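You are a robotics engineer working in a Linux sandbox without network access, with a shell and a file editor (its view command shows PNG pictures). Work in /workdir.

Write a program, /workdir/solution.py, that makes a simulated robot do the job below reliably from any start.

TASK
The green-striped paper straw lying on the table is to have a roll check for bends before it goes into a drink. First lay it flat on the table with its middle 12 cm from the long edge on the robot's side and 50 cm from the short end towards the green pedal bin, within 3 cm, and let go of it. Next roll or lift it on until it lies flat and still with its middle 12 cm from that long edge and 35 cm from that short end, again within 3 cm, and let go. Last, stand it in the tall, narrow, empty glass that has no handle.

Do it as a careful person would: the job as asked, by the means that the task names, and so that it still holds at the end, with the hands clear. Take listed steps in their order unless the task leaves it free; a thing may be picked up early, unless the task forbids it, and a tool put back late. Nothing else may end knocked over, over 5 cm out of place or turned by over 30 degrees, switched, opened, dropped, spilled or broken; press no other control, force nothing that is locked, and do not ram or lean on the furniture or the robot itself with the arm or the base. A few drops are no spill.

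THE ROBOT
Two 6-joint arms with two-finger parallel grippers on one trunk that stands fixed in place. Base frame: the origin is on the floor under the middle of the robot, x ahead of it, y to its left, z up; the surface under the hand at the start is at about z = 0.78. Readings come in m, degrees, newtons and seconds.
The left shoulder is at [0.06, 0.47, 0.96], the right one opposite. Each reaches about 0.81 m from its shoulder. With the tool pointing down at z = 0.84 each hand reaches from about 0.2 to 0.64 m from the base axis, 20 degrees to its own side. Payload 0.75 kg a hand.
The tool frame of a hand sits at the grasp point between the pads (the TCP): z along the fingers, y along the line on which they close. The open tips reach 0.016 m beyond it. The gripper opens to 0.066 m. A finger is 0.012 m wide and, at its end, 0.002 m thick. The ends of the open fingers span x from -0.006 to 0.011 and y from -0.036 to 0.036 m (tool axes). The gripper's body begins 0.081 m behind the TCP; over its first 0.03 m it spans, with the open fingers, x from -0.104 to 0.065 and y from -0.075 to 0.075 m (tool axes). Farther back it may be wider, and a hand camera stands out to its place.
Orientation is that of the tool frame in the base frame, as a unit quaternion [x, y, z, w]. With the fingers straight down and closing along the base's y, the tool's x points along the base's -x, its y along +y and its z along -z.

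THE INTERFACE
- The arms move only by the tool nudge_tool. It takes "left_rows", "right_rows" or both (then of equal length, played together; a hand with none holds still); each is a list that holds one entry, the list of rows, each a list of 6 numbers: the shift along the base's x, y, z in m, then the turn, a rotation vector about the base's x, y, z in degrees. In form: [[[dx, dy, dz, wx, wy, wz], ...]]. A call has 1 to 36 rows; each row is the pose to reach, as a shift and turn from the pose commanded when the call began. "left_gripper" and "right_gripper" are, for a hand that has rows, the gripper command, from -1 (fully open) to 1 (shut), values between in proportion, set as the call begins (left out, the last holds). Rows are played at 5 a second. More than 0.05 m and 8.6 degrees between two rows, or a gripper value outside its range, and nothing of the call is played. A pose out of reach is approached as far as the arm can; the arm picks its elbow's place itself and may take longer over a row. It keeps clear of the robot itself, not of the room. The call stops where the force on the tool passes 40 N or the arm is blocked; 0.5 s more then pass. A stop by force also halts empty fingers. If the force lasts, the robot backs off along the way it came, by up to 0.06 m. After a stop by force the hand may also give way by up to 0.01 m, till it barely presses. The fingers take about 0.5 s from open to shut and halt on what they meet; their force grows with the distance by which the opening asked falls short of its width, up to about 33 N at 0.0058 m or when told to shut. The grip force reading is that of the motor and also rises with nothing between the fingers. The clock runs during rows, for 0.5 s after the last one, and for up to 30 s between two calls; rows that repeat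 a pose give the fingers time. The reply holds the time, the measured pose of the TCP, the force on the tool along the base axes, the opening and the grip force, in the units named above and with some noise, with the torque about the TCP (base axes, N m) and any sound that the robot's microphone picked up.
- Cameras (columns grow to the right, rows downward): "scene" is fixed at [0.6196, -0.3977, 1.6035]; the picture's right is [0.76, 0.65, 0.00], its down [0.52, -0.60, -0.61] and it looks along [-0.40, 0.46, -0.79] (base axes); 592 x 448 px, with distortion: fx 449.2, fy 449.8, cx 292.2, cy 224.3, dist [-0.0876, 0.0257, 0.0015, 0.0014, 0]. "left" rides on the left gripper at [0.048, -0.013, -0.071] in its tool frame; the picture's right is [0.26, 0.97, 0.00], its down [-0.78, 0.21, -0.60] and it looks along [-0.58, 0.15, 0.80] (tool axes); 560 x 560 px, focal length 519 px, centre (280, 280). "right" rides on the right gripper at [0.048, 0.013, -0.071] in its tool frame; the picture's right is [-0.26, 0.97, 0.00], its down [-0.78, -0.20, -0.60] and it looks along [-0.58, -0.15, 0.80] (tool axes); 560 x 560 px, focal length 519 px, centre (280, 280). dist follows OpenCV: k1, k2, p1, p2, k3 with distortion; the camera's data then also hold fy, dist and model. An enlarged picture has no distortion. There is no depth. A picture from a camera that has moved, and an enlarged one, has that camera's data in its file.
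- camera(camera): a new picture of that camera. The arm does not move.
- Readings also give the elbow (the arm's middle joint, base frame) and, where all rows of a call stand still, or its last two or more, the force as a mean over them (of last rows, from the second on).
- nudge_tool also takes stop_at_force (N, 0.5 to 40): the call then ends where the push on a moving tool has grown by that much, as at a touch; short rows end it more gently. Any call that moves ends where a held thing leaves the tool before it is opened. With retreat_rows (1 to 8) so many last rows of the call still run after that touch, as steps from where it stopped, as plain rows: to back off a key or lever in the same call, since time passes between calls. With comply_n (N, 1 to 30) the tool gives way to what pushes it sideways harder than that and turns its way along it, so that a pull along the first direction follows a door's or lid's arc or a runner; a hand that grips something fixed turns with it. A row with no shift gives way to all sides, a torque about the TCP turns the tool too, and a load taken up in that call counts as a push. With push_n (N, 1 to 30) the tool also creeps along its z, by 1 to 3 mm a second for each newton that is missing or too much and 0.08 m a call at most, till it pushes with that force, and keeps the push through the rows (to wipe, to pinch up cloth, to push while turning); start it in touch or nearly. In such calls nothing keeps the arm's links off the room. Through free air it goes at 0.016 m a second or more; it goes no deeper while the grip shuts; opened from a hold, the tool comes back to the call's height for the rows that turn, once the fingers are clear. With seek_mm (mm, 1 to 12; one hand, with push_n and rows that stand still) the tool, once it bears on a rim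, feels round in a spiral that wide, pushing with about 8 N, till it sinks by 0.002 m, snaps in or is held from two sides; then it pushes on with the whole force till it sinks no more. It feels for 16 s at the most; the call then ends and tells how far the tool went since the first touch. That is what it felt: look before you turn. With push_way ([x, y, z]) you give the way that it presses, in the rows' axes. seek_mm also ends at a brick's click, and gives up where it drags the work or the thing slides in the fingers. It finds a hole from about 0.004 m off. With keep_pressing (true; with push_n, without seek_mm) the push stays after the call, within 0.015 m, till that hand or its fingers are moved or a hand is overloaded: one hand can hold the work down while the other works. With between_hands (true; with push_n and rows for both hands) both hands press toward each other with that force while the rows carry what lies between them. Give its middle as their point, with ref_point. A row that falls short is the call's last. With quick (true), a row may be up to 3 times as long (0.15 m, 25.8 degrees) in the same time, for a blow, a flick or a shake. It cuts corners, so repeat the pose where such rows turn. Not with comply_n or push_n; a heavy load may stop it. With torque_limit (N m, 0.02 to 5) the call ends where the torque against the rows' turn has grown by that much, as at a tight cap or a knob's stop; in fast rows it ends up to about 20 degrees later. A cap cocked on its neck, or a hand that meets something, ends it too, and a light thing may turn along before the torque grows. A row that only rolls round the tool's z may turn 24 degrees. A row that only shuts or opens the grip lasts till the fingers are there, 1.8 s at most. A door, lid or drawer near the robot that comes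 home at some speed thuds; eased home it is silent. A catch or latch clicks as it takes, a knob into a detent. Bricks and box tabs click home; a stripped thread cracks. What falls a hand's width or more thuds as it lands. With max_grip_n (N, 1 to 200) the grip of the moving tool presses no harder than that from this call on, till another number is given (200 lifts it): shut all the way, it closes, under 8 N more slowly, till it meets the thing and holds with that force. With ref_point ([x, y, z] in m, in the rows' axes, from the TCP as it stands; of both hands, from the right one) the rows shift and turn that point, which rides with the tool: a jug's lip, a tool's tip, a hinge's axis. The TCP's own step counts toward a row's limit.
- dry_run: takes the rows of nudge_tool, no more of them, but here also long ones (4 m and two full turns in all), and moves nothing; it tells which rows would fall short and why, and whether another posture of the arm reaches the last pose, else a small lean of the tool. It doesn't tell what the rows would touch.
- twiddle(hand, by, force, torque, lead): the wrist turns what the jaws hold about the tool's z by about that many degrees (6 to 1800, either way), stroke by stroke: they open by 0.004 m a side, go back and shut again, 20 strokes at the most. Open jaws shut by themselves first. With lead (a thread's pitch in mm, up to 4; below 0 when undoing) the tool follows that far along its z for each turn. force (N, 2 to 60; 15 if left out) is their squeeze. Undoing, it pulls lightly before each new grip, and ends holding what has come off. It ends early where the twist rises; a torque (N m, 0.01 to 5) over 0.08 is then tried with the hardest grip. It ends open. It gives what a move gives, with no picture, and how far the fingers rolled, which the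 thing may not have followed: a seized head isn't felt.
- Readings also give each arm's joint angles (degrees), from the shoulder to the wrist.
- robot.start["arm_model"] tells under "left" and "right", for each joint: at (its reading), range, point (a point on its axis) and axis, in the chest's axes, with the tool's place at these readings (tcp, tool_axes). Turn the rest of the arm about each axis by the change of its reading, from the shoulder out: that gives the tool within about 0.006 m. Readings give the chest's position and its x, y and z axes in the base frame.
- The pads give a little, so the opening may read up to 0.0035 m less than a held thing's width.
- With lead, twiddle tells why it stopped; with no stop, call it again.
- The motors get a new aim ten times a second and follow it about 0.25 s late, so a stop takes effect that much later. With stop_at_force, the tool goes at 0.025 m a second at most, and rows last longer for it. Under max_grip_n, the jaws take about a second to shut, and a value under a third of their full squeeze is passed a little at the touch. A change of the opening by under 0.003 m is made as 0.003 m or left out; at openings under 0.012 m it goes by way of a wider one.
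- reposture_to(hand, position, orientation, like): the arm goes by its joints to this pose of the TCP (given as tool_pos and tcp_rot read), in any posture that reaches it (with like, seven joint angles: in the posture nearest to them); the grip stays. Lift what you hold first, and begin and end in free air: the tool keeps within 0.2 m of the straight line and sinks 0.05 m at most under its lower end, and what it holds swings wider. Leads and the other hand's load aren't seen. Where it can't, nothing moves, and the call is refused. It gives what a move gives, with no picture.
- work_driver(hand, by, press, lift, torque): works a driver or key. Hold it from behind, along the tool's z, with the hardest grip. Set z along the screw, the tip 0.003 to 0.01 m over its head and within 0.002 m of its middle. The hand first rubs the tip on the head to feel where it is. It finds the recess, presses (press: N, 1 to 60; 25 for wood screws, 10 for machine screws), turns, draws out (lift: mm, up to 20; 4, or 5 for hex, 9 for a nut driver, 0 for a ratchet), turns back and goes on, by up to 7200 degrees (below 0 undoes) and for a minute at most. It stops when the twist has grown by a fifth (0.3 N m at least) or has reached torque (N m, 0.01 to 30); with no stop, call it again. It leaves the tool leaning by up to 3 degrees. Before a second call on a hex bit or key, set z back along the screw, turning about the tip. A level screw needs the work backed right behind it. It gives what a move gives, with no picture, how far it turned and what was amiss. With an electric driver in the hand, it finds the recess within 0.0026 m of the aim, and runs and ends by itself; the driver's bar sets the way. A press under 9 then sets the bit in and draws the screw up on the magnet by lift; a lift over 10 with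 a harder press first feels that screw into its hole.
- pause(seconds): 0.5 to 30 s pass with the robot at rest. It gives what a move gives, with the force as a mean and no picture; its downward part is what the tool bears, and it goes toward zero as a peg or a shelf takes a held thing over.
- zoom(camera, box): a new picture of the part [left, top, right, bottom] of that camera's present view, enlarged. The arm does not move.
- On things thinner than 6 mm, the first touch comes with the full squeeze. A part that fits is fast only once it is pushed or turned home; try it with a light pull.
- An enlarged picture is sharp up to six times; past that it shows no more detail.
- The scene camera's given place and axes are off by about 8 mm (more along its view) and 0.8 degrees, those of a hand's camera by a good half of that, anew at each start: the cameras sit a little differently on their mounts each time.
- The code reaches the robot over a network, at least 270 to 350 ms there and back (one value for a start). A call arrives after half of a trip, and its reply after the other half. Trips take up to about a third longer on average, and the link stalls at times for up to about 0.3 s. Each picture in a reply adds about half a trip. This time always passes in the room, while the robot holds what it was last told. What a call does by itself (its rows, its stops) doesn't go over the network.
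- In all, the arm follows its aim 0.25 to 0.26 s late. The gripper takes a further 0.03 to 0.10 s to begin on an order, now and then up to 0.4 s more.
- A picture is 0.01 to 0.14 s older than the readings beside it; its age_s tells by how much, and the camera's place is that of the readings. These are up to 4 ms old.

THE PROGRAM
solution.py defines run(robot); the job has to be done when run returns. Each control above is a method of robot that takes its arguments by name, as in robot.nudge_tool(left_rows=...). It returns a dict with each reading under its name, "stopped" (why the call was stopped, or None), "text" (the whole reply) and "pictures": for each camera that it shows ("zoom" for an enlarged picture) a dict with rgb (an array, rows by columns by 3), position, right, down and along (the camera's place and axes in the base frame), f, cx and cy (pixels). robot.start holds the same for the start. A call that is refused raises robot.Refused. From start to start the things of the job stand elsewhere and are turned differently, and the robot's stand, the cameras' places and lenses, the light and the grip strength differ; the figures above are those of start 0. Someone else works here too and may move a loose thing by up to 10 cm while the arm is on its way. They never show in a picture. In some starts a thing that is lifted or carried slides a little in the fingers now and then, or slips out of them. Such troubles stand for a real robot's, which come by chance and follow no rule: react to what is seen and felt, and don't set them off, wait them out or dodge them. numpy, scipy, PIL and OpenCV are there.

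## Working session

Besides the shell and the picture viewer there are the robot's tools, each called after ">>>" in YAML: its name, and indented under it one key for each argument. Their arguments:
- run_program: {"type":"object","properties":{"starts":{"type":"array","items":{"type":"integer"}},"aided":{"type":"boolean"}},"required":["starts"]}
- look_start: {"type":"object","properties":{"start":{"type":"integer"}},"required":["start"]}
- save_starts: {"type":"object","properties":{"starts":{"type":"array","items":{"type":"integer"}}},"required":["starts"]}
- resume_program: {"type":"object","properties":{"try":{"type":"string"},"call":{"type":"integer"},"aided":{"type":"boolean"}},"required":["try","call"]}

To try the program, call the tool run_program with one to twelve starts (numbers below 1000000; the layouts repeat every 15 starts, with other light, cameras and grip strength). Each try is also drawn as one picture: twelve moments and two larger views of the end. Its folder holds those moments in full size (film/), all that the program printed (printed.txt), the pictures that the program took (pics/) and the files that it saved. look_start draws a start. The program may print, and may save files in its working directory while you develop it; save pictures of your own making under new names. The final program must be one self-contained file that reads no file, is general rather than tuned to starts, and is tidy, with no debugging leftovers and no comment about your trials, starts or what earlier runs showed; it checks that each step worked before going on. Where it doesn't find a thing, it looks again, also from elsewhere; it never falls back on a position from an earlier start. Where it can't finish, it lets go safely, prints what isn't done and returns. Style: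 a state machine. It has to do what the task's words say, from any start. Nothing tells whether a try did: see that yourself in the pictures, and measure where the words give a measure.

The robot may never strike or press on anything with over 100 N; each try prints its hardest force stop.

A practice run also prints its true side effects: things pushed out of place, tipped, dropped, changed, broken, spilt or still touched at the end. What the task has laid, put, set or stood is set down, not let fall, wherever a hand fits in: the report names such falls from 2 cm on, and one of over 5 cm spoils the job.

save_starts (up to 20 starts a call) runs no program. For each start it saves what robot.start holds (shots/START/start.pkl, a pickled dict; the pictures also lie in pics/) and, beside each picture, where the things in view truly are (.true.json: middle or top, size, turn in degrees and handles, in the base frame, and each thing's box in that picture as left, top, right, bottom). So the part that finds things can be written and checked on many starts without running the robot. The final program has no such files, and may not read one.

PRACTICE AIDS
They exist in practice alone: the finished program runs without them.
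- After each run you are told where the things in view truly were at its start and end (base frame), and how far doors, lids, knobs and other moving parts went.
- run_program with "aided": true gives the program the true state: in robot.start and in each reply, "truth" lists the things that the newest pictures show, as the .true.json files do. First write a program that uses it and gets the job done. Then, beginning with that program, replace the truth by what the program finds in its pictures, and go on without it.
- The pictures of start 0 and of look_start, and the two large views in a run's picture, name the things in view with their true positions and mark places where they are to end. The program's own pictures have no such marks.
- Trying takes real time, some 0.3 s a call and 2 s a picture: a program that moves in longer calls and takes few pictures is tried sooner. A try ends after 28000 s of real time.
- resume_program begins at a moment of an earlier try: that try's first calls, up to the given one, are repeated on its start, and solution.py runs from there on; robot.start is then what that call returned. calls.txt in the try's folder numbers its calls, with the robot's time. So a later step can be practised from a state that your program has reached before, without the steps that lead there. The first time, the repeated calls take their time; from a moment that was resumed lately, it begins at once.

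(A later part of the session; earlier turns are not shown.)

```bash
cd /workdir && cat dev/p_job.py
```

```text
# ---------------------------------------------------------------- looking

class Eyes:
    """Takes pictures and gives them corrected cameras."""

    def __init__(self, robot):
        self.robot = robot
        self.reference = Picture(robot.start["pictures"]["scene"], "scene")
        self.table_grain = None

    def take(self, camera):
        return Picture(self.robot.camera(camera=camera)["pictures"][camera], camera)

    def hands(self, *arms):
        """Pictures from hand cameras; those that can't be tied to the table are left out."""
        return [tied for arm in arms for tied in calibrate([self.take(arm.side)], self.table_grain)]

    def scene(self, point=None, reach=None):
        """The scene picture, or the part within `reach` of a point, enlarged."""
        if point is None:
            picture = self.take("scene")
        else:
            size = self.reference.size
            half = size * min(reach / self.reference.pixel_size(point) / size[1], 0.5)
            middle = np.clip(self.reference.project(point), half, size - half)
            box = [int(v) for v in (*(middle - half), *(middle + half))]
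            picture = Picture(self.robot.zoom(camera="scene", box=box)["pictures"]["zoom"], "scene")
        picture.place, picture.axes = self.reference.place, self.reference.axes
        return picture


def sightings_in(pictures):
    return [seen for seen in map(find_straw, pictures) if seen]


# ---------------------------------------------------------------- the job

class State(Enum):
    SURVEY = auto()
    LOOK = auto()
    PICK = auto()
    LAY = auto()
    STAND = auto()
    RECOVER = auto()
    GIVE_UP = auto()
    END = auto()


STEPS = ("lay the straw 50 cm from the short end", "lay the straw 35 cm from the short end",
         "stand the straw in the glass")

# Poses that show the strip of table in front of the robot and its corner; a second set looks from elsewhere.
SURVEYS = ({"right": ([0.33, -0.22, 1.08, 90, -15], [0.30, -0.42, 1.10, 90, -22], [0.42, -0.40, 1.10, -80, -15]),
            "left": ([0.33, 0.13, 1.06, -90, 0], [0.38, 0.27, 1.06, -70, -15])},
           {"right": ([0.36, -0.28, 1.06, -90, 0], [0.27, -0.50, 1.10, 70, -20], [0.45, -0.25, 1.06, 20, 0]),
            "left": ([0.28, 0.20, 1.08, -100, -10], [0.42, 0.30, 1.08, 10, 0])})


class Job:
    def __init__(self, robot):
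        self.robot, self.eyes = robot, Eyes(robot)
        self.arms = [Arm(robot, side) for side in ("left", "right")]
        self.survey_pictures = [Picture(robot.start["pictures"][arm.side], arm.side) for arm in self.arms]
        self.table = self.rim = self.straw = self.planner = self.plan = self.held = None
        self.expected = None      # where the straw should be found next
        self.released = False     # it was just set down for the present step
        self.step = self.surveys = self.misses = 0

    def run(self):
        actions = {State.SURVEY: self.survey, State.LOOK: self.look, State.PICK: self.pick, State.LAY: self.lay,
                   State.STAND: self.stand, State.RECOVER: self.recover, State.GIVE_UP: self.give_up}
        state = State.SURVEY
        for count in itertools.count():
            if state is State.END:
                return
            if count > 16:
                state = State.GIVE_UP
            try:
                state = actions[state]()
            except (Hindered, self.robot.Refused) as trouble:
                print(f"{state.name}: {trouble}")
                state = State.RECOVER

    def tour(self, poses):
        """Pictures from a set of survey poses."""
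        self.stand_by()
        for arm in self.arms:
            for pose in poses[arm.side]:
                arm.travel(np.array(pose, float))
                yield self.eyes.take(arm.side)
            arm.travel(arm.watch)

    def stand_by(self):
        for arm in sorted(self.arms, key=lambda a: a.position[2]):
            arm.travel(arm.watch, opening=FULL_OPENING)

    def survey(self):
        """Calibrate the cameras, then find the table's edges and the glass."""
        if self.surveys > len(SURVEYS):
            print("The table's corner or the glass could not be found.")
            return State.GIVE_UP
        self.surveys += 1
        self.survey_pictures += self.tour(SURVEYS[(self.surveys - 1) % len(SURVEYS)])
        self.eyes.reference = self.eyes.take("scene")
        pictures = calibrate([self.eyes.reference] + self.survey_pictures)
        if self.eyes.reference not in pictures or len(pictures) < 4:
            return State.SURVEY
        grains = np.array([grain(picture) for picture in pictures])
        edges = [find_edge(pictures, grains, inwards) for inwards in (0, 90)]
        if None in edges or abs(edges[0][0] @ edges[1][0]) > 0.05:
            return State.SURVEY
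        table = Table(*edges)
        self.rim = find_rim(pictures, table.point(0.2, 0.45), np.array([0.25, 0.5]), needed=2)
        if self.rim is None:
            return State.SURVEY
        on_top = table.measure(TABLE_CELLS).min(axis=-1) > 0
        self.eyes.table_grain = (on_top * grains.sum(axis=0) / np.maximum((grains != 0).sum(axis=0), 1)).astype(np.float32)
        self.table, self.expected = table, table.point(0.16, 0.58)
        return State.LOOK

    def look(self):
        """With the hands clear, see how things lie, check the last step and plan the next."""
        self.stand_by()
        pictures = [self.eyes.scene(), *self.eyes.hands(*self.arms)]
        rim = find_rim([self.eyes.scene(self.rim, 0.16), *pictures], self.rim, 0.16)
        if rim is None:
            print("The glass is not where it was.")
            return State.SURVEY
        self.rim = rim
        self.planner = Planner(self.arms, self.table, rim, clutter_distance(pictures, self.table))
        self.straw = self.search_straw(pictures[1:])
        if self.straw is None:
            self.misses += 1
            print("The straw was not found.")
            return State.GIVE_UP if self.misses > 2 else State.LOOK
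        self.expected, self.misses = self.straw.middle, 0
        released, self.released = self.released, False
        if self.is_in_glass(self.straw):
            if self.step < len(MARKS):
                return State.GIVE_UP
            print("Done: the straw stands in the glass.")
            return State.END
        if released and self.step < len(MARKS):
            place = self.table.measure(self.straw.middle)
            if np.linalg.norm(place - MARKS[self.step]) < MARK_TOLERANCE and self.is_flat(self.straw):
                print(f"Done: the straw lies {place[0] * 100:.1f} cm from the edge, {place[1] * 100:.1f} cm from the end.")
                self.step += 1
        self.plan = self.planner.plan(self.straw, self.step)
        if self.plan is None:
            self.misses += 1
            print("No hand can take the straw as it lies.")
            return State.GIVE_UP
        return State.PICK

    def search_straw(self, pictures):
        """Take more and more pictures until two from different places agree on the straw."""
        sightings = []
        for picture in itertools.chain(pictures, self.search_views(sightings)):
            for seen in sightings_in([picture]):
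                for earlier in sightings[::-1]:
                    straw = self.explain([earlier, seen])
                    if straw:
                        self.stand_by()
                        return straw
                sightings.append(seen)
        return None

    def search_views(self, sightings):
        """Pictures of where the straw is expected, then of the whole table, then from the survey's poses."""
        tiles = [self.table.point(u, v) for u in (0.15, 0.45) for v in (0.55, 0.25, 0.85)]
        yield self.eyes.scene(self.expected, 0.17)
        for tile in tiles:
            if not any(seen.picture.camera == "scene" for seen in sightings):
                yield self.eyes.scene(tile, 0.17)
        point = lying_straw(sightings[-1:]).middle if sightings and self.expected[2] < STRAW_Z + 0.02 else self.expected
        for arm, other in itertools.permutations(sorted(self.arms, key=lambda a: -abs(a.shoulder[1] - point[1]))):
            for pose in self.planner.viewpoints(arm, point, other, self.eyes.reference.place):
                arm.travel(pose)
                yield from self.eyes.hands(arm)
            arm.travel(arm.watch)
        for poses in SURVEYS:
            for picture in self.tour(poses):
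                yield from calibrate([picture], self.eyes.table_grain)

    def explain(self, sightings):
        """The straw, if two sightings pin it down: flat on the table, in the glass or lying on something."""
        first, second = (seen.picture.place for seen in sightings)
        if np.linalg.norm(first - second) < 0.1 or sum(seen.stripes for seen in sightings) < 20:
            return None
        flat = lying_straw(sightings)
        upright = self.rim + np.array([[GLASS_FOOT], [GLASS_FOOT + STRAW_LENGTH]]) * UP - GLASS_HEIGHT * UP
        fits = [flat] + [fit_straw(sightings, guess, 0.1) for guess in (upright, flat.ends)]
        return next((fit for fit in fits if fit.misfit < 0.007 and fit.doubt < 0.008), None)

    def is_flat(self, straw):
        return np.abs(straw.ends[:, 2] - STRAW_Z).max() < 0.008

    def is_in_glass(self, straw):
        low, high = sorted(straw.ends, key=lambda end: end[2])
        if high[2] < RIM_Z or low[2] > RIM_Z - 0.015:
            return False
        at_rim = low + (high - low) * (RIM_Z - low[2]) / (high[2] - low[2])
        return max(np.linalg.norm((point - self.rim)[:2]) for point in (low, at_rim)) < GLASS_RADIUS + 0.004

    def pick(self):
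        """Come down on the straw, correcting by the hand's camera, and take it."""
        arm, pick, straw = self.plan.arm, self.plan.pick, self.straw
        arm.travel(arm.raised(backed(pick, HOVER)), opening=PICK_OPENING)
        arm.move(backed(pick, HOVER), opening=PICK_OPENING)
        sightings = sightings_in(self.eyes.hands(arm) or [self.eyes.take(arm.side)])
        straw = lying_straw(sightings, straw.ends) if sightings else None
        if straw is None or np.linalg.norm(straw.ends - self.straw.ends, axis=1).max() > 0.02:
            print("The straw is not where it was.")
            return State.LOOK
        heading = pick[3] + wrap(bearing(straw.way) - bearing(self.straw.way))
        pick = holding(straw.middle, heading, pick[4], self.plan.offset)
        arm.move(backed(pick, 0.025), gently=True)
        arm.settle(backed(pick, 0.02), 0.005)
        if not self.is_between_fingers(arm, straw) or not arm.touch_down(pick):
            print("The fingers did not come down beside the straw.")
            return State.RECOVER
        arm.grip(0.016)
        arm.creep(1)
        arm.grip(0)
        self.held = (straw.ends - arm.position) @ arm.axes
        self.held[:, 1] = 0
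        if arm.holds_straw:
            arm.move(shifted(arm.pose, CARRY_HEIGHT * UP), gently=True)
            arm.settle(shifted(pick, CARRY_HEIGHT * UP), 0.012)
        if not arm.holds_straw:
            print("The straw was missed.")
            return State.RECOVER
        return State.STAND if self.plan.target is None else State.LAY

    def is_between_fingers(self, arm, straw):
        sightings = sightings_in([self.eyes.take(arm.side)])
        if not sightings:
            return False
        ends = sightings[0].picture.at_height(sightings[0].pixels, STRAW_Z)
        return abs(np.cross(unit(ends[1] - ends[0]), arm.pinch - ends[0])[2]) < PICK_OPENING / 2 - 0.008

    def see_held(self, pictures, doubt):
        """Where the held straw is now; it may have slid or swung in the fingers."""
        arm = self.plan.arm
        guess = arm.position + self.held @ arm.axes.T
        straw = fit_straw(sightings_in(pictures), guess, doubt, arm.pinch)
        if straw.misfit > 0.008:
            return Straw(guess, straw.misfit, doubt)
        self.held = (straw.ends - arm.position) @ arm.axes
        return straw

    def must_hold(self):
        if not self.plan.arm.holds_straw:
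            raise Hindered("the straw has slipped out of the fingers")

    def lay(self):
        """Carry the straw low over the table, bring its middle over the target and set it down."""
        arm, target = self.plan.arm, self.plan.target
        self.expected = target
        arm.follow(self.plan.way, gently=True)
        self.must_hold()
        other = next(a for a in self.arms if a is not arm)
        straw = self.see_held([self.eyes.scene(target, 0.16), *self.eyes.hands(other)], 0.02)
        down = shifted(self.plan.way[-1], -CARRY_HEIGHT * UP)
        down[:2] = arm.position[:2] + (target - straw.middle)[:2]
        arm.settle(shifted(down, 0.015 * UP), 0.005)
        self.must_hold()
        if not arm.touch_down(down):
            raise Hindered("something is in the way under the straw")
        self.released = arm.holds_straw
        self.let_go(arm)
        return State.LOOK

    def let_go(self, arm):
        arm.grip(PICK_OPENING)
        arm.move(backed(arm.pose, HOVER), gently=True)

    def stand(self):
        """Turn the straw upright over the glass, aim it with two cameras, lower it to the bottom and let go."""
        arm = self.plan.arm
        other = next(a for a in self.arms if a is not arm)
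        arm.follow(self.plan.way, gently=True)
        self.must_hold()
        self.expected = self.rim - GLASS_HEIGHT / 3 * UP
        pictures = []
        for pose in self.planner.viewpoints(other, self.rim + 0.02 * UP, arm, self.eyes.reference.place):
            other.travel(pose)
            pictures = self.eyes.hands(other) + pictures
            straw = self.see_straw_and_rim(pictures)
            if straw.doubt < 0.006:
                break
        else:
            raise Hindered("the held straw can't be made out")
        for height in (RIM_Z + 0.025, RIM_Z - 0.03):
            for _ in range(4):
                self.lower_to(height)
                straw = self.see_straw_and_rim(self.eyes.hands(other))
                low = min(straw.ends, key=lambda end: end[2])
                if np.linalg.norm((low - self.rim)[:2]) < (0.008 if height > RIM_Z else 0.018):
                    break
                if height < RIM_Z:
                    raise Hindered("the straw has missed the glass")
            else:
                raise Hindered("the straw can't be brought over the glass")
        self.lower_to(TABLE_Z + GLASS_FOOT + 0.02)
        self.lower_to(TABLE_Z + GLASS_FOOT + 0.003)
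        self.let_go(arm)
        return State.LOOK

    def see_straw_and_rim(self, pictures):
        arm = self.plan.arm
        pictures = [self.eyes.scene((arm.pinch + 2 * self.rim) / 3, 0.17), *pictures]
        rim = find_rim(pictures[:2], self.rim, 0.14)
        if rim is None:
            raise Hindered("the glass is not to be seen")
        self.rim = rim
        return self.see_held(pictures, 0.015)

    def lower_to(self, height):
        """Bring the straw upright, with its lower end at a height and its part below the rim on the glass's axis."""
        arm = self.plan.arm
        low, high = sorted(self.held, key=lambda end: (arm.axes @ end)[2])
        goal = arm.pose
        lean = arm.axes @ (high - low)
        goal[4] += np.clip(np.degrees(np.arctan2(lean @ level(goal[3]), lean[2])), -20, 20)
        share = max(RIM_Z - height, 0) / 2 / STRAW_LENGTH
        goal[:2] = (self.rim - axes_of(goal) @ (low + share * (high - low)))[:2]
        goal[2] = height - (axes_of(goal) @ low)[2]
        if np.linalg.norm((goal[:3] - arm.position)[:2]) > 0.015:
            arm.move(np.array([*goal[:2], max(goal[2], arm.position[2]), *goal[3:]]), gently=True)
        arm.move(goal, gently=True)
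        arm.settle(goal, 0.005)
        self.must_hold()

    def recover(self):
        """Set down what is held, and get the hands up."""
        for arm in self.arms:
            arm.reading = self.robot.pause(seconds=0.5)
            if arm.position[2] < TRAVEL_Z - 0.03 and not arm.holds_straw:
                self.let_go(arm)
        return State.LOOK if self.table else State.SURVEY

    def give_up(self):
        print("Not done:", "; ".join(STEPS[self.step:]))
        return State.END


def run(robot):
    Job(robot).run()
```

```bash
cd /workdir && cat dev/p_plan.py && cat dev/p_dbg.py && cat dev/x_grip.py && cat /tmp/params.py
```

```text
# ---------------------------------------------------------------- planning

FINGERS = np.array([(x * wide, y * apart, z) for x in (-1, 1) for y in (-1, 0, 1)
                    for z, wide, apart in ((0.016, 0.008, 0.026), (-0.02, 0.016, 0.04), (-0.05, 0.022, 0.053))])
HOUSING = np.array([*itertools.product((-0.035, 0.035), np.linspace(-0.075, 0.075, 5), (-0.081, -0.115)),
                    *itertools.product((-0.104, -0.07), (-0.03, 0.03), (-0.081, -0.13)),
                    *itertools.product((0.065,), (-0.03, 0, 0.03), (-0.06, -0.11))])
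LINK_RADIUS = 0.045
HEADINGS = np.arange(0.0, 360.0, 15.0)
TILTS = np.arange(-30.0, 41.0, 10.0)
OFFSETS = np.array([-0.072, -0.06, -0.03, 0.0, 0.03, 0.06, 0.072])
NEVER = 1000.0


@dataclass
class Plan:
    """A pick and what follows it. The straw's middle lies `offset` ahead of the pads."""
    arm: Arm
    offset: float
    pick: np.ndarray
    way: np.ndarray
    target: np.ndarray


def holding(middle, heading, tilt, offset):
    """The poses that hold a level straw."""
    return pinching(middle - np.asarray(offset)[..., None] * level(heading), heading, tilt)


def upright_tilt(tilt, offset):
    """The tilt at which the longer part of the straw points down."""
    return tilt - 90 * np.sign(offset)


def straw_in_tool(tilt, offset):
    """The ends of a straw that was picked up level, in tool axes."""
    ahead = axes_of([0, 0, 0, 0, tilt]).T @ level(0.0)
    return PINCH + (offset + np.array([[-0.5], [0.5]]) * STRAW_LENGTH) * ahead


class Planner:
    """Chooses hand, grip and the straw's turn, with an eye on the steps that are still to come."""

    def __init__(self, arms, table, rim, clutter):
        self.arms, self.table, self.rim, self.clutter = arms, table, rim, clutter

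    def spot(self, step):
        """Where to lay the straw for a mark: a little aside if the glass crowds it."""
        mark = self.table.point(*MARKS[step])
        away = (mark - self.rim) * [1, 1, 0]
        return mark + unit(away) * np.clip(0.075 - np.linalg.norm(away), 0, 0.014)

    def from_glass(self, points):
        aside = np.linalg.norm((points - self.rim)[..., :2], axis=-1) - GLASS_RADIUS
        return np.hypot(aside.clip(0), (points[..., 2] - RIM_Z).clip(0))

    def from_clutter(self, points):
        index = np.moveaxis((points - CLUTTER_LOW) / VOXEL, -1, 0)
        return map_coordinates(self.clutter, index, order=1, mode="nearest")

    def pose_cost(self, arm, poses):
        """How awkward or crowded the poses are for the arm and its hand."""
        elbow, wrist, _, _ = arm.posture(poses)
        turned = np.swapaxes(axes_of(poses), -1, -2)
        fingers, housing = (poses[..., None, :3] + points @ turned for points in (FINGERS, HOUSING))
        links = np.concatenate([line(backed(poses, 0.14)[..., :3], wrist, 2), line(wrist, elbow, 6)], axis=-2)

        def gap(distance):
            return np.min([distance(fingers).min(-1), distance(housing).min(-1),
                           distance(links).min(-1) - LINK_RADIUS], axis=0)

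        glass = gap(self.from_glass)
        stand = gap(lambda p: np.hypot((p[..., 0] - STAND_FRONT).clip(0), (p[..., 2] - STAND_TOP).clip(0)))
        table = housing[..., 2].min(-1) - TABLE_Z
        tight = np.stack([arm.strain(poses), ramp(glass, 0.05, 0.012), ramp(stand, 0.04, 0.015), ramp(table, 0.04, 0.02)])
        return (tight ** 2).sum(0) + NEVER * (tight.max(0) > 1) + 3 * ramp(gap(self.from_clutter), 0.04, 0) ** 2

    def straw_cost(self, ends):
        points = line(ends[..., 0, :], ends[..., 1, :], 15)
        glass = ramp(self.from_glass(points).min(-1), 0.04, 0.012)
        return glass ** 2 + NEVER * (glass > 1) + 2 * ramp(self.from_clutter(points).min(-1), 0.03, 0) ** 2

    def hold_costs(self, middle, headings):
        """The cost of holding the lying straw, by arm, heading, tilt and offset."""
        heading, tilt, offset = np.meshgrid(headings, TILTS, OFFSETS, indexing="ij")
        poses = holding(middle, heading, tilt, offset)
        habit = 0.25 * (tilt / 30) ** 2 + 0.1 * (offset / 0.07) ** 2
        return np.array([np.maximum(self.pose_cost(arm, poses), self.pose_cost(arm, backed(poses, HOVER))) + habit
                         for arm in self.arms])

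    def lay_costs(self, middle):
        ends = middle + level(HEADINGS)[:, None] * np.array([[-0.5], [0.5]]) * STRAW_LENGTH
        return self.hold_costs(middle, HEADINGS) + self.straw_cost(ends)[:, None, None]

    def over_glass(self, heading, tilt, offset, z):
        """The poses that hold the straw upright with its lower end at height z on the glass's axis."""
        point = self.rim + (z - self.rim[2] + STRAW_LENGTH / 2 + np.abs(offset))[..., None] * UP
        return pinching(point, heading, upright_tilt(tilt, offset))

    def stand_costs(self):
        heading, tilt, offset = np.meshgrid(HEADINGS, TILTS, OFFSETS, indexing="ij")
        poses = np.array([self.over_glass(heading, tilt, offset, z)
                          for z in np.linspace(TABLE_Z + GLASS_FOOT, RIM_Z + RIM_CLEARANCE, 6)])
        poses = np.concatenate([poses, backed(poses[:1], HOVER)])
        return np.array([self.pose_cost(arm, poses).max(0) for arm in self.arms]) + NEVER * (np.abs(offset) < 0.05)

    def outlook(self, middle, next_costs):
        """The cost of ending a step at `middle`, counting the best way to go on from there."""
        lay = self.lay_costs(middle)
        onward = (self.hold_costs(middle, HEADINGS) + next_costs.min(axis=1, keepdims=True)).min(axis=(0, 2, 3))
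        onward = np.minimum(onward, np.roll(onward, len(HEADINGS) // 2))
        return lay + np.minimum(onward, 10)[:, None, None]

    def plan(self, straw, step):
        """The best plan for a step; failing that, one that lays the straw in a handier place; or None."""
        costs = self.stand_costs()
        for later in reversed(range(step, len(MARKS))):
            costs = self.outlook(self.spot(later), costs)
        plan = self.best_plan(straw, costs, self.spot(step) if step < len(MARKS) else None)
        for spot in ((0.15, 0.45), (0.15, 0.62), (0.2, 0.12)):
            if plan is None:
                middle = self.table.point(*spot)
                plan = self.best_plan(straw, self.outlook(middle, costs), middle, limit=10)
        return plan

    def best_plan(self, straw, end_costs, target, limit=NEVER):
        headings = bearing(straw.way) + np.array([0, 180])
        turns = np.abs(wrap(HEADINGS - headings[:, None]))[..., None, None]
        costs = self.hold_costs(straw.middle, headings)[:, :, None] + end_costs[:, None] + 0.002 * turns
        best, best_cost = None, limit
        for flat in np.argsort(costs, axis=None)[:400]:
            index = np.unravel_index(flat, costs.shape)
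            if costs[index] >= best_cost:
                break
            arm, start, end, tilt, offset = (v[k] for v, k in zip((self.arms, headings, HEADINGS, TILTS, OFFSETS), index))
            pick = holding(straw.middle, start, tilt, offset)
            for way in self.ways(arm, straw.middle, pick, end, offset, target):
                cost = costs[index] + self.way_cost(arm, pick, way, offset)
                if cost < best_cost:
                    best, best_cost = Plan(arm, offset, pick, way, target), cost
        return best

    def ways(self, arm, middle, pick, heading, offset, target):
        """Ways for the hand from a pick: low over the table to a target, or up and over the glass."""
        lifted = shifted(pick, CARRY_HEIGHT * UP)
        for turn in both_turns(pick[3], heading):
            if target is None:
                high = arm.raised(pick, RIM_Z + 0.13)
                over = self.over_glass(pick[3] + turn, pick[4], offset, RIM_Z + RIM_CLEARANCE)
                yield np.vstack([line(lifted, high, 10), line(high, over, 25)[1:]])
                continue
            progress = np.linspace(0, 1, 25)
            for early, late in ((0, 1), (0.5, 1), (0, 0.5)):
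                turned = pick[3] + turn * np.clip((progress - early) / (late - early), 0, 1)
                yield holding(line(middle, target, 25) + CARRY_HEIGHT * UP, turned, pick[4], offset)

    def way_cost(self, arm, pick, way, offset):
        if not arm.can_follow(way):
            return NEVER
        hover = backed(pick, HOVER)
        ends = way[:, None, :3] + straw_in_tool(pick[4], offset) @ np.swapaxes(axes_of(way), -1, -2)
        coming = self.pose_cost(arm, line(hover, arm.raised(hover), 6))
        carrying = self.pose_cost(arm, way) + self.straw_cost(ends)
        return 0.5 * (coming.max() + carrying.max()) + 0.001 * abs(way[-1, 3] - way[0, 3]) + NEVER * (
            max(coming.max(), carrying.max()) >= NEVER)

    def viewpoints(self, arm, point, busy, seen_from):
        """Poses from which `arm` sees a point from a new side and stays clear of the other arm, the best first."""
        heading, distance, z = np.meshgrid(np.arange(0.0, 360.0, 10.0), [0.2, 0.27, 0.33, 0.4], [1.05, 1.1])
        heading, distance, z = heading.ravel(), distance.ravel(), z.ravel()
        tilt = np.degrees(np.arctan2(distance + 0.07, z + 0.04 - point[2])) - CAMERA_SLANT
        poses = pinching(point - distance[:, None] * level(heading) + (z - point[2])[:, None] * UP, heading, tilt)
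        elbow, wrist, _, _ = busy.posture(busy.pose)
        other = np.vstack([line(busy.position, wrist, 5), line(wrist, elbow, 5)])
        own = line(poses[:, :3], arm.posture(poses)[1], 5)
        apart = np.linalg.norm(own[:, :, None] - other, axis=-1).min(axis=(1, 2))
        costs = (self.pose_cost(arm, poses) + ramp(apart, 0.32, 0.2) ** 2 + NEVER * (apart < 0.2)
                 + 3 * np.abs(distance - 0.3) + (level(heading) @ level(bearing(point - seen_from))) ** 4)
        chosen = []
        for k in np.argsort(costs):
            if costs[k] < NEVER and all(abs(wrap(heading[k] - pose[3])) >= 30 for pose in chosen):
                chosen.append(poses[k])
        return chosen[:3]



# ---- debug footer
import time as _time, traceback as _tb
_log = open("dbg.txt", "w")
_state = {"n": 0, "t": 0, "truth": {}}
np.set_printoptions(precision=4, suppress=True, linewidth=200)

def dbg(*a):
    print(f"[{_state['n']:3d} {_state['t']:6.1f}]", *a, file=_log, flush=True)

_print = print
def print(*a, **k):
    _print(*a, **k)
    if "file" not in k:
        dbg("PRINT", *a)

def _truth(reply):
    for t in reply.get("truth") or []:
        if "centre" not in t or t["name"] in ("ice cube",):
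            continue
        key = t["name"]
        olds = _state["truth"].setdefault(key, [])
        short = (t["centre"], t.get("yaw"), t.get("tilt"), t.get("foot_top_z"))
        if key == "paper straw":
            if not olds or olds[-1] != short:
                dbg("   TRUTH straw", *short)
            olds.append(short)
        elif not any(o[0] == short[0] for o in olds):
            if key == "tall glass" or any(np.linalg.norm(np.subtract(o[0], short[0])) < 0.11 for o in olds):
                dbg("   TRUTH", key, *short)
            olds.append(short)

class _Proxy:
    def __init__(self, robot):
        self._r = robot
        self.start, self.Refused = robot.start, robot.Refused
        _truth(robot.start)
    def __getattr__(self, name):
        f = getattr(self._r, name)
        def call(**kw):
            _state["n"] += 1
            try:
                r = f(**kw)
            except Exception as e:
                dbg(name, "REFUSED", e)
                raise
            _state["t"] = r.get("t", _state["t"])
            if name == "nudge_tool":
                for side in ("left", "right"):
                    if side + "_rows" in kw:
                        rows = np.array(kw[side + "_rows"][0])
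                        _, y, z = Rotation.from_quat(r[side + "_tcp_rot"]).as_matrix().T
                        h = bearing(y) - 90
                        dbg(f"  {side[0]} n={len(rows)} d={rows[-1].round(3)} g={kw.get(side + '_gripper')} -> {np.array(r[side + '_tool_pos'])} h={h:.1f} t={np.degrees(np.arctan2(z @ level(h), -z[2])):.1f} roll={np.degrees(np.arcsin(y[2])):.1f}"
                            f" w={r[side + '_gripper_width']} gf={r[side + '_grip_force']} F={r[side + '_contact_force']} {r['stopped'] or ''} {r.get('sound') or ''}")
            else:
                dbg("  ", name, kw)
            _truth(r)
            return r
        return call

def _wrap(cls, name, show=None):
    f = getattr(cls, name)
    def g(self, *a, **k):
        if show is None:
            dbg("==", name, "step", getattr(self, "step", ""))
        t0 = _time.process_time()
        r = f(self, *a, **k)
        if show:
            dbg("--", name, show(self, r, *a), f"cpu {_time.process_time() - t0:.1f}")
        return r
    setattr(cls, name, g)

def _s(s):
    return None if s is None else f"mid {s.middle} way {s.way} misfit {s.misfit:.4f} doubt {s.doubt:.4f}"

for _n in ("survey", "look", "pick", "lay", "stand", "recover", "give_up"):
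    _wrap(Job, _n)
_wrap(Job, "explain", lambda j, r, sg: f"{[(s.picture.camera, s.stripes, s.whole.astype(int).tolist()) for s in sg]} {_s(r)}")
_wrap(Job, "see_held", lambda j, r, *a: f"{_s(r)} rim {j.rim} held {j.held.ravel()}")
_wrap(Planner, "plan", lambda p, r, *a: r and f"{r.arm.side} off {r.offset} pick {r.pick} end {r.way[-1]} target {r.target} rim {p.rim} marks {p.table.point(*MARKS[0])} {p.table.point(*MARKS[1])}")
_fs = find_straw
def find_straw(picture):
    s = _fs(picture)
    dbg("     straw in", picture.camera, s and (s.stripes, s.whole.astype(int).tolist(), s.pixels.round().ravel().tolist()))
    return s
_ls = lying_straw
def lying_straw(*a, **k):
    s = _ls(*a, **k)
    dbg("     lying", _s(s))
    return s

_run = run
def run(robot):
    try:
        _run(_Proxy(robot))
    except Exception:
        dbg(_tb.format_exc())
        raise

def _exp(robot):
    global GRIP_FORCE
    GRIP_FORCE = 200
    arm = Arm(robot, "left")
    st = [t for t in robot.start["truth"] if t["name"] == "paper straw"][0]
    limit, pres, end = PARAMS[st["centre"][1]]
    dbg("PRINT grip", limit, end)
    def ask(w, n=4):
        try:
            arm.call(np.zeros((n, 6)), w / 1000)
        except Hindered as e:
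            dbg("PRINT LEFT")
    pick = holding(np.array(st["centre"]), -90., 0., 0.03)
    arm.move(backed(pick, HOVER), opening=0.04)
    arm.move(backed(pick, 0.025), gently=True); arm.settle(backed(pick, 0.02), 0.005)
    arm.touch_down(pick)
    z = arm.position[2]
    arm.move(backed(pick, 0.05), gently=True); arm.move(backed(pick, 0.02), gently=True)
    pick[2] = z
    arm.move(backed(pick, 0.005), gently=True)
    while arm.position[2] > z + 0.0014:
        arm.call([[0, 0, -0.0005, 0, 0, 0]])
    dbg("== gap"); dbg(f"PRINT gap {1000 * (arm.position[2] - z):.1f}")
    for k, pre in enumerate(pres):
        GRIP_FORCE = 200
        ask(pre)
        GRIP_FORCE = limit
        ask(end if np.isscalar(end) else end[k])
    GRIP_FORCE = 200
    ask(30)
    arm.move(backed(pick, HOVER))
_run = _exp
P = [16, 15.5, 14, 13.3, 16, 12.6, 14.8, 16, 13, 15, 16, 14]
PARAMS = {0.273: (200, P, 6), 0.217: (200, P, 5.25), 0.243: (5, P, 6.5), 0.245: (5, P, 5.75)}
```

```bash
cd /workdir && cat dev/grips.py && ls runs | tail -40 && python dev/grips.py 014; cat dev/x_grip2.py
```

```text
import sys,glob,re
for d in sorted(glob.glob(f'/workdir/runs/{int(sys.argv[1]):03d}_*')):
    print(d.split('/')[-1]); line='';pz=None
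    for l in open(d+'/dbg.txt'):
        if 'PRINT' in l and ('grip' in l or 'Done' not in l): line+=' "'+l.split('PRINT')[1].strip()[:34]+'"'
        m=re.search(r'\] +([lr]) n=(\d+) d=\[(.*?)\] g=(\S+) -> \[(.*?)\] h=(\S+) t=(\S+) roll=(\S+) w=(\S+) gf=(\S+) F=\[(.*?)\]',l)
        if '== ' in l:
            if line: print('  ',line)
            line=''
        if not m: continue
        dd=[float(v) for v in m.group(3).split()]; z=float(m.group(5).split()[2]); fz=float(m.group(11).split(',')[2])
        if m.group(2)=='1' and abs(dd[0])+abs(dd[1])==0 and dd[2]!=0:
            if not line.endswith(','): line+=f' z{pz*1000:.1f}:'
            line+=f'{(pz-z)*1000:.1f},'
        elif m.group(4)!='None' and not any(dd): line+=f' [F{fz:.0f} z{z*1000:.1f} t{float(m.group(7)):.0f} g{float(m.group(4)):.2f} w{float(m.group(9))*1000:.1f}@{m.group(10)}]'
        pz=z
    if line: print("  ",line)
006_start14
006_start17
006_start2
006_start23
006_start26
006_start27
006_start28
006_start29
006_start5
006_start6
006_start8
007_start0
008_start1
008_start2
008_start3
008_start4
008_start5
008_start6
008_start7
008_start8
009_start1
009_start3
009_start4
009_start5
009_start7
009_start8
010_start3
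010_start5
011_start1
012_start0
012_start1
012_start4
012_start5
012_start7
012_start8
013_start1
014_start1
014_start5
014_start7
014_start8
014_start1
    "grip 200 6" z804.0:1.7,0.8,1.7,0.5,1.0,1.6,0.2,0.9,0.1,0.0,
    "gap 0.8" [F4 z795.9 t1 g0.52 w15.9@0.2] [F6 z795.6 t1 g0.82 w5.8@0.1] [F4 z796.1 t1 g0.53 w15.7@0.0] [F5 z795.8 t1 g0.82 w5.5@0.2] [F7 z795.6 t1 g0.58 w13.3@0.1] [F4 z795.7 t1 g0.82 w6.4@0.1] [F5 z795.8 t1 g0.60 w13.3@0.0] [F4 z795.6 t1 g0.82 w6.4@0.1] [F6 z795.8 t1 g0.52 w15.9@0.0] [F4 z795.6 t1 g0.82 w5.8@0.1] [F5 z796.0 t1 g0.62 w12.5@0.1] [F5 z795.6 t1 g0.82 w5.5@1.0] [F5 z795.7 t1 g0.55 w14.2@0.0] [F5 z795.8 t1 g0.82 w6.1@0.1] [F3 z795.7 t1 g0.52 w15.7@0.1] [F5 z795.8 t1 g0.82 w5.5@0.9] [F5 z795.9 t1 g0.61 w13.0@0.1] [F7 z795.6 t1 g0.82 w6.4@0.5] [F5 z795.9 t1 g0.55 w14.8@0.1] [F4 z795.7 t1 g0.82 w5.5@0.4] [F3 z795.9 t1 g0.52 w16.2@0.0] [F4 z795.7 t1 g0.82 w6.1@0.3] [F5 z795.8 t1 g0.58 w13.6@0.0] [F9 z795.4 t0 g0.82 w5.5@1.4] [F5 z796.4 t0 g0.09 w30.2@0.1]
014_start5
    "grip 200 5.25" z804.4:2.3,0.3,0.9,1.3,0.8,1.3,0.6,1.1,0.1,0.0,
    "gap 1.0" [F4 z796.1 t1 g0.52 w16.3@0.1] [F3 z796.1 t1 g0.84 w5.9@0.0] [F4 z796.1 t1 g0.53 w15.2@0.1] [F4 z796.1 t1 g0.84 w6.3@0.0] [F2 z796.1 t1 g0.58 w14.1@0.0] [F3 z796.0 t1 g0.84 w4.4@0.0] [F8 z795.9 t1 g0.60 w13.3@0.1] [F4 z796.0 t1 g0.84 w5.2@0.7] [F3 z796.0 t1 g0.52 w16.3@0.0] [F4 z795.9 t1 g0.84 w6.3@0.0] [F4 z796.0 t1 g0.62 w11.8@0.2] [F4 z795.9 t1 g0.84 w5.9@0.0] [F4 z796.0 t1 g0.55 w14.8@0.0] [F6 z795.9 t1 g0.84 w5.6@0.5] [F5 z796.0 t1 g0.52 w16.3@0.1] [F5 z795.9 t1 g0.84 w5.2@2.2] [F4 z796.2 t1 g0.61 w12.9@0.0] [F5 z795.9 t1 g0.84 w5.6@0.1] [F4 z796.0 t1 g0.55 w14.4@0.0] [F5 z795.9 t1 g0.84 w5.2@1.9] [F4 z796.0 t1 g0.52 w15.5@0.1] [F2 z796.1 t1 g0.84 w5.6@0.9] [F4 z796.2 t1 g0.58 w14.1@0.1] [F4 z796.2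 t1 g0.84 w5.2@2.9] [F4 z796.4 t1 g0.09 w30.0@0.0]
014_start7
    "grip 5 6.5" z803.5:1.3,1.2,0.7,0.9,1.9,1.3,0.1,0.0,
    "gap 1.2" [F5 z796.4 t0 g0.52 w16.0@0.1] [F4 z796.3 t0 g0.80 w6.6@0.1] [F-0 z796.5 t0 g0.53 w15.6@0.0] [F1 z796.4 t0 g0.80 w7.3@0.1] [F0 z796.5 t0 g0.58 w14.3@0.0] [F0 z796.5 t0 g0.80 w6.6@0.0] [F0 z796.7 t0 g0.60 w13.6@0.1] [F2 z796.6 t0 g0.80 w5.8@0.0] [F0 z796.4 t0 g0.52 w15.6@0.0] [F1 z796.5 t0 g0.80 w7.5@0.2] [F1 z796.5 t0 g0.62 w12.4@0.0] [F1 z796.3 t0 g0.80 w5.4@0.1] [F-1 z796.4 t0 g0.55 w14.5@0.1] [F-0 z796.4 t0 g0.80 w5.4@1.0] [F2 z796.4 t0 g0.52 w16.3@0.0] [F1 z796.4 t0 g0.80 w6.6@0.0] [F1 z796.5 t0 g0.61 w12.6@0.2] [F1 z796.5 t0 g0.80 w5.8@0.2] [F-0 z796.4 t0 g0.55 w14.8@0.1] [F-0 z796.3 t0 g0.80 w5.6@0.1] [F-1 z796.4 t0 g0.52 w15.6@0.1] [F1 z796.4 t0 g0.80 w7.1@0.0] [F0 z796.4 t0 g0.58 w14.3@0.1] [F-0 z796.4 t0 g0.80 w6.6@0.0] [F1 z796.5 t0 g0.09 w29.6@0.1]
014_start8
    "grip 5 5.75" z802.6:1.3,0.6,1.0,0.3,0.2,
    "gap 1.4" [F6 z800.0 t0 g0.52 w16.0@0.1] [F6 z799.5 t0 g0.83 w5.8@0.1] [F0 z799.4 t0 g0.53 w15.8@0.1] [F-0 z799.4 t0 g0.83 w5.6@0.0] [F-1 z799.4 t0 g0.58 w13.6@0.0] [F-0 z799.4 t0 g0.83 w6.0@0.1] [F-0 z799.5 t0 g0.60 w13.0@0.2] [F-2 z799.5 t0 g0.83 w6.4@0.1] [F0 z799.5 t0 g0.52 w16.4@0.0] [F-1 z799.5 t0 g0.83 w5.6@0.0] [F-0 z799.5 t0 g0.62 w12.6@0.0] [F-1 z799.6 t0 g0.83 w5.9@0.1] [F-0 z799.6 t0 g0.55 w14.9@0.0] [F-0 z799.6 t0 g0.83 w5.8@0.1] [F0 z799.6 t0 g0.52 w15.8@0.1] [F-0 z799.6 t0 g0.83 w6.2@0.1] [F-0 z799.6 t0 g0.61 w13.2@0.0] [F-0 z799.9 t0 g0.83 w5.3@0.0] [F-1 z799.9 t0 g0.55 w15.3@0.1] [F-0 z799.9 t0 g0.83 w6.7@0.0] [F-1 z799.9 t0 g0.52 w15.7@0.0] [F0 z800.0 t0 g0.83 w7.4@0.2] [F1 z799.7 t0 g0.58 w14.4@0.0] [F-1 z799.6 t0 g0.83 w5.3@1.4] [F-1 z799.6 t0 g0.09 w30.3@0.1]
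def run(robot):
    sign = [1]
    def ask(w, n=4, tiny=False, **k):
        sign[0] *= -1
        if w is not None:
            k["left_gripper"] = 1 - 2 * w / 66
        r = robot.nudge_tool(left_rows=[[[0.0, 0, 0.002 * sign[0] * tiny, 0, 0, 0]] * n], **k)
        return f"{r['left_gripper_width']*1000:.1f}@{r['left_grip_force']}", r["t"]
    with open("dbg.txt", "w") as f:
        for limit, end, starts in ((200, 4, range(66, 30, -3)), (5, 4, range(24, 8, -1)), (5, 0, range(24, 8, -1)), (2, 0, range(20, 8, -1)), (1, 0, range(16, 8, -1)), (10, 0, range(40, 12, -2))):
            print("limit", limit, "end", end, file=f)
            for start in starts:
                ask(66 if start < 60 else 40, max_grip_n=200)
                a, t0 = ask(start, max_grip_n=200)
                out = [ask(end, 1, True, max_grip_n=limit)] + [ask(None, 1, True) for _ in range(3)]
                print("  ", a.split("@")[0], *[f"{b}({t - t0:.1f})" for b, t in out], file=f)
```

```bash
cd /workdir && wc runs/011_start1/dbg.txt runs/013_start1/dbg.txt; head -c 7000 runs/013_start1/dbg.txt; echo; head -c 5000 runs/011_start1/dbg.txt
```

```text
   8  172 2446 runs/011_start1/dbg.txt
  84  414 4873 runs/013_start1/dbg.txt
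  92  586 7319 total
limit 200 end 4
   66.1 4.1@0.0(1.6) 4.1@0.1(2.7) 4.1@0.1(3.8) 4.1@0.1(4.8)
   62.9 4.1@0.0(1.5) 4.1@0.0(2.8) 4.1@0.0(4.0) 4.1@0.1(5.1)
   60.0 3.8@0.1(1.6) 3.8@0.1(2.8) 3.8@0.1(4.0) 3.8@0.0(5.0)
   56.8 3.5@0.1(1.1) 3.5@0.0(2.2) 3.5@0.1(3.2) 3.5@0.0(4.3)
   53.6 4.9@0.1(1.6) 4.9@0.0(2.7) 4.9@0.0(3.7) 4.9@0.1(4.8)
   51.0 4.1@0.0(1.5) 4.1@0.0(2.6) 4.1@0.0(3.7) 4.1@0.1(4.7)
   48.1 4.1@0.0(1.6) 4.1@0.1(2.8) 4.1@0.0(3.9) 4.1@0.1(4.9)
   44.7 3.5@0.3(1.0) 3.5@0.0(2.1) 3.5@0.0(3.2) 3.5@0.1(4.2)
   42.0 4.1@0.1(1.6) 4.1@0.0(2.7) 4.1@0.0(3.7) 4.1@0.0(4.8)
   38.9 3.8@0.0(1.6) 3.8@0.0(2.6) 3.8@0.1(3.7) 3.8@0.1(4.8)
   36.0 3.8@0.1(1.1) 3.8@0.0(2.2) 3.8@0.1(3.3) 3.8@0.1(4.4)
   32.8 3.5@0.0(1.1) 3.5@0.1(2.2) 3.5@0.0(3.3) 3.5@0.1(4.3)
limit 5 end 4
   24.1 11.0@0.0(1.2) 3.8@0.1(2.8) 3.8@0.0(3.8) 3.8@0.1(4.9)
   23.2 4.1@0.1(1.6) 4.1@0.2(2.6) 4.1@0.0(3.7) 4.1@0.0(4.8)
   22.0 11.9@0.0(1.1) 4.1@0.2(2.7) 4.1@0.0(3.7) 4.1@0.1(4.8)
   20.6 10.4@0.1(1.1) 4.1@0.1(2.2) 4.1@0.0(3.3) 4.1@0.0(4.4)
   19.7 3.2@0.0(1.5) 3.2@0.0(2.6) 3.2@0.1(3.7) 3.2@0.0(4.7)
   19.1 8.4@0.0(1.1) 3.2@0.0(2.1) 3.2@0.0(3.2) 3.2@0.1(4.3)
   18.0 9.9@0.0(1.8) 3.8@0.2(2.9) 3.8@0.1(4.0) 3.8@0.2(5.1)
   16.5 3.2@0.1(1.5) 3.2@0.1(2.7) 3.2@0.0(3.7) 3.2@0.1(4.8)
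   15.7 0.0@0.0(1.1) 4.1@0.1(2.2) 4.1@0.0(3.3) 4.1@0.0(4.4)
   15.1 4.1@0.0(1.6) 4.1@0.0(2.7) 4.1@0.1(3.8) 4.1@0.0(4.8)
   13.9 2.9@0.1(1.6) 2.9@0.2(2.6) 2.9@0.1(3.7) 2.9@0.0(4.8)
   13.0 4.6@0.0(1.6) 4.6@0.1(2.7) 4.6@0.0(3.8) 4.6@0.1(4.8)
   11.9 4.1@0.1(1.6) 4.1@0.1(2.7) 4.1@0.0(3.7) 4.1@0.0(4.8)
   11.0 4.1@0.1(1.6) 4.1@0.0(2.7) 4.1@0.1(3.8) 4.1@0.2(4.9)
   9.6 3.2@0.0(1.1) 3.2@0.0(2.1) 3.2@0.0(3.2) 3.2@0.1(4.3)
   9.6 3.2@0.0(1.6) 3.2@0.0(2.7) 3.2@0.0(3.8) 3.2@0.0(4.8)
limit 5 end 0
   24.1 14.2@0.1(1.1) 0.0@5.0(2.1) 0.0@4.8(3.3) 0.0@5.0(4.3)
   23.5 13.3@0.1(1.1) 0.0@14.4(2.1) 0.0@14.6(3.2) 0.0@14.1(4.3)
   21.7 7.5@0.0(1.3) 0.0@0.1(2.4) 0.0@0.1(3.5) 0.0@0.1(4.6)
   20.9 0.0@6.2(1.7) 0.0@5.7(2.7) 0.0@5.8(3.7) 0.0@6.3(4.8)
   20.0 10.1@0.1(1.1) 0.0@17.6(2.2) 0.0@17.7(3.2) 0.0@17.3(4.3)
   19.1 8.1@0.1(1.1) 0.3@0.0(2.2) 0.3@0.1(3.2) 0.3@0.0(4.4)
   18.3 6.7@0.1(1.1) 0.0@2.5(2.2) 0.0@2.7(3.2) 0.0@2.9(4.3)
   16.5 0.0@25.6(1.6) 0.0@25.7(2.7) 0.0@25.3(3.8) 0.0@25.3(4.8)
   15.7 0.0@0.0(1.6) 0.0@0.1(2.7) 0.0@0.1(3.8) 0.0@0.1(4.9)
   14.8 0.0@9.7(1.6) 0.0@9.3(2.7) 0.0@9.6(3.9) 0.0@9.9(4.9)
   13.9 0.0@21.0(1.7) 0.0@20.5(2.8) 0.0@20.7(3.9) 0.0@20.2(5.0)
   12.8 0.0@23.3(1.6) 0.0@23.2(2.7) 0.0@22.9(3.7) 0.0@23.4(4.8)
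   12.5 0.0@25.9(1.1) 0.0@25.5(2.2) 0.0@25.6(3.3) 0.0@26.2(4.4)
   10.7 0.0@8.5(1.6) 0.0@8.4(2.6) 0.0@9.1(3.7) 0.0@9.1(4.8)
   9.6 0.0@24.0(1.6) 0.0@24.1(2.7) 0.0@24.6(3.7) 0.0@24.6(4.8)
   8.7 0.0@25.8(1.1) 0.0@25.8(2.1) 0.0@25.8(3.2) 0.0@25.7(4.2)
limit 2 end 0
   19.7 0.0@26.1(1.5) 0.0@26.1(2.7) 0.0@25.5(3.7) 0.0@25.7(4.8)
   19.1 0.3@0.1(1.6) 0.3@0.1(2.6) 0.3@0.0(3.7) 0.3@0.0(4.8)
   18.3 0.0@3.2(1.5) 0.0@3.3(2.6) 0.0@3.7(3.7) 0.0@3.2(4.8)
   17.1 0.0@17.9(1.6) 0.0@17.4(2.7) 0.0@18.3(3.8) 0.0@17.6(4.8)
   15.9 0.0@0.1(1.6) 0.0@0.2(2.7) 0.0@0.0(3.8) 0.0@0.1(4.9)
   14.8 0.0@0.1(1.1) 0.0@0.0(2.2) 0.0@0.0(3.2) 0.0@0.0(4.3)
   13.6 0.0@25.5(1.5) 0.0@25.7(2.6) 0.0@25.7(3.7) 0.0@26.2(4.7)
   12.8 0.0@25.6(1.5) 0.0@25.8(2.6) 0.0@25.5(3.7) 0.0@26.4(4.8)
   11.9 0.6@0.1(1.6) 0.6@0.0(2.6) 0.6@0.0(3.7) 0.6@0.1(4.8)
   11.3 0.0@0.0(1.1) 0.0@0.0(2.2) 0.0@0.1(3.2) 0.0@0.0(4.3)
   9.3 0.0@25.2(1.6) 0.0@25.4(2.7) 0.0@25.6(3.8) 0.0@25.9(4.9)
   9.9 0.0@21.5(1.6) 0.0@22.7(2.6) 0.0@22.5(3.7) 0.0@22.3(4.8)
limit 1 end 0
   15.9 0.0@20.5(1.6) 0.0@21.0(2.6) 0.0@21.5(3.7) 0.0@20.9(4.8)
   15.1 0.9@0.0(1.6) 0.9@0.0(2.6) 0.9@0.1(3.7) 0.9@0.0(4.8)
   13.9 0.0@25.2(1.1) 0.0@24.9(2.2) 0.0@24.9(3.3) 0.0@25.4(4.3)
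   12.8 0.0@25.9(1.1) 0.0@26.2(2.2) 0.0@25.7(3.3) 0.0@26.1(4.4)
   11.6 0.0@0.0(1.7) 0.0@0.0(2.7) 0.0@0.0(3.8) 0.0@0.0(4.9)
   11.0 0.0@6.9(1.1) 0.0@6.5(2.1) 0.0@6.4(3.2) 0.0@6.2(4.3)
   9.9 0.0@20.8(1.6) 0.0@21.0(2.7) 0.0@20.4(3.8) 0.0@21.1(4.9)
   9.9 0.0@20.5(1.6) 0.0@21.0(2.6) 0.0@21.3(3.8) 0.0@20.9(4.9)
limit 10 end 0
   40.0 22.3@0.0(1.7) 0.0@15.1(2.8) 0.0@15.3(3.9) 0.0@15.7(5.0)
   37.7 25.5@0.0(1.5) 10.7@0.1(2.6) 0.0@10.8(3.7) 0.0@11.0(4.8)
   36.0 18.6@0.0(1.6) 0.0@25.8(2.7) 0.0@25.2(3.7) 0.0@26.0(4.8)
   33.9 16.2@0.1(1.6) 0.0@17.2(2.6) 0.0@16.8(3.7) 0.0@17.2(4.8)
   31.9 20.0@0.0(1.2) 0.0@5.0(2.4) 0.0@4.9(3.4) 0.0@4.8(4.5)
   29.9 11.9@0.0(1.9) 0.0@0.1(2.9) 0.0@0.0(4.0) 0.0@0.0(5.1)
   27.8 15.9@0.1(1.3) 0.0@20.9(2.4) 0.0@20.3(3.5) 0.0@20.9(4.6)
   26.1 17.4@0.1(1.1) 0.0@2.7(2.2) 0.0@2.4(3.2) 0.0@2.8(4.3)
   24.1 1.2@0.0(1.6) 0.6@0.1(2.6) 0.6@0.1(3.7) 0.6@0.2(4.8)
   22.0 10.1@0.0(1.2) 0.0@18.4(2.3) 0.0@18.6(3.3) 0.0@17.7(4.4)
   20.3 0.0@25.4(1.6) 0.0@25.7(2.7) 0.0@25.5(3.8) 0.0@25.6(5.0)
   17.7 0.0@0.1(1.7) 0.0@0.0(2.7) 0.0@0.1(3.8) 0.0@0.0(4.9)
   16.2 2.6@0.1(1.1) 0.0@17.4(2.2) 0.0@17.2(3.2) 0.0@17.7(4.3)
   13.9 0.0@6.8(1.1) 0.0@6.6(2.1) 0.0@7.1(3.3) 0.0@7.1(4.3)

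200 16:15.9@0.1 | 9:9.6@0.1(1.9) 8:7.0@0.1(1.7) 7.5:8.1@0.1(1.8) 7:6.1@0.1(1.8) 6.5:6.4@0.0(1.9) 6:7.0@0.0(1.9) 5.5:5.8@0.1(2.0) 5:5.8@0.0(1.8) 4.75:3.8@0.0(1.9) 4.5:3.5@0.0(1.9) 4.25:5.2@0.0(1.8) 4:4.1@0.1(1.9) 3.5:4.3@0.0(1.9) 3:2.6@0.1(1.7) 2.5:3.2@0.0(1.8) 2:2.6@0.0(1.9) 1.5:0.9@0.0(1.9) 1:0.0@25.2(1.6) 0.5:0.0@25.6(1.8) 0:0.0@25.7(1.9)
200 17:17.1@0.1 | 9:8.1@0.1(1.8) 8:8.1@0.1(2.1) 7.5:8.1@0.0(1.9) 7:6.1@0.3(1.9) 6.5:6.1@0.1(1.9) 6:6.1@0.0(1.8) 5.5:6.1@0.2(1.7) 5:6.1@0.0(1.7) 4.75:4.1@0.1(1.8) 4.5:4.1@0.1(1.7) 4.25:4.1@0.2(1.9) 4:4.1@0.1(1.9) 3.5:4.1@0.0(1.9) 3:2.0@0.1(1.9) 2.5:2.0@0.1(1.9) 2:2.0@0.2(1.8) 1.5:2.0@0.1(1.9) 1:0.0@25.7(1.9) 0.5:0.0@26.0(1.9) 0:0.0@26.1(1.9)
200 30:29.9@0.1 | 9:8.1@0.1(1.9) 8:8.1@0.1(1.9) 7.5:8.1@0.1(1.9) 7:6.1@0.1(1.9) 6.5:6.1@0.0(1.9) 6:6.1@0.0(1.8) 5.5:6.1@0.1(1.9) 5:6.1@0.0(1.9) 4.75:4.1@0.1(1.8) 4.5:4.1@0.1(1.9) 4.25:4.1@0.0(1.8) 4:4.1@0.1(2.0) 3.5:4.1@0.0(1.9) 3:2.0@0.1(1.9) 2.5:2.0@0.0(1.9) 2:2.0@0.1(1.9) 1.5:2.0@0.0(1.9) 1:0.0@26.1(1.9) 0.5:0.0@25.7(1.9) 0:0.0@25.9(2.0)
200 30:29.9@0.1 25:24.9@0.1 21:20.9@0.1 17.5:17.1@0.0 14.2:13.9@0.0 11:11.0@0.1 7.7:8.1@0.0 4.5:4.1@0.1 30:30.2@0.0 29:30.2@0.1 28:27.3@0.0 27:27.3@0.1 26:27.3@0.1 25:24.1@0.0 24:24.1@0.2 23:24.1@0.0
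5 16:16.2@0.1 | 9:10.1@0.0(2.1) 8:8.4@0.0(2.2) 7.5:8.7@0.0(2.0) 7:7.2@0.0(2.1) 6.5:6.7@0.1(2.0) 6:7.2@0.1(2.0) 5.5:6.4@0.0(2.1) 5:5.8@0.1(2.1) 4.75:4.1@0.1(2.1) 4.5:4.9@0.0(2.2) 4.25:4.3@0.0(2.0) 4:4.1@0.1(2.3) 3.5:3.8@0.1(2.3) 3:2.0@0.1(2.2) 2.5:4.1@0.1(2.0) 2:0.6@0.0(2.3) 1.5:2.0@0.0(2.3) 1:0.0@0.0(2.3) 0.5:0.0@0.1(2.3) 0:0.3@0.0(2.3)
5 17:17.1@0.1 | 9:10.1@0.1(2.6) 8:8.7@0.1(2.2) 7.5:9.0@0.0(2.6) 7:7.2@0.1(2.1) 6.5:7.5@0.0(2.1) 6:4.6@0.1(2.3) 5.5:5.8@0.1(2.1) 5:4.6@0.0(2.3) 4.75:4.9@0.1(2.3) 4.5:3.8@0.1(2.3) 4.25:3.5@0.1(2.3) 4:4.9@0.0(2.3) 3.5:3.8@0.1(2.3) 3:3.8@0.0(2.3) 2.5:3.2@0.0(2.2) 2:2.0@0.1(2.3) 1.5:2.0@0.1(2.3) 1:0.0@18.7(2.4) 0.5:0.0@19.2(2.5) 0:0.0@19.6(2.5)
5 30:29.9@0.0 | 9:8.1@0.1(3.0) 8:8.7@0.1(2.8) 7.5:8.4@0.1(2.9) 7:7.0@0.1(3.1) 6.5:6.1@0.0(3.1) 6:6.4@0.0(3.1) 5.5:6.7@0.1(3.1) 5:5.2@0.2(3.1) 4.75:5.2@0.1(3.8) 4.5:4.6@0.0(3.6) 4.25:5.5@0.1(3.0) 4:4.1@0.0(3.1) 3.5:4.1@0.0(3.1) 3:2.0@0.1(3.1) 2.5:2.0@0.0(3.1) 2:2.0@0.1(3.4) 1.5:2.0@0.1(3.3) 1:0.0@5.7(3.3) 0.5:0.0@5.8(3.3) 0:0.0@6.1(3.3)
5 30:29.9@0.1 25:26.1@0.1 21:22.0@0.0 17.5:19.1@0.0 14.2:15.1@0.0 11:11.0@0.1 7.7:8.4@0.0 4.5:3.8@0.0 30:29.9@0.1 29:29.9@0.0 28:26.7@0.1 27:26.7@0.0 26:26.7@0.1 25:26.7@0.1 24:22.9@0.0 23:22.9@0.1
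```

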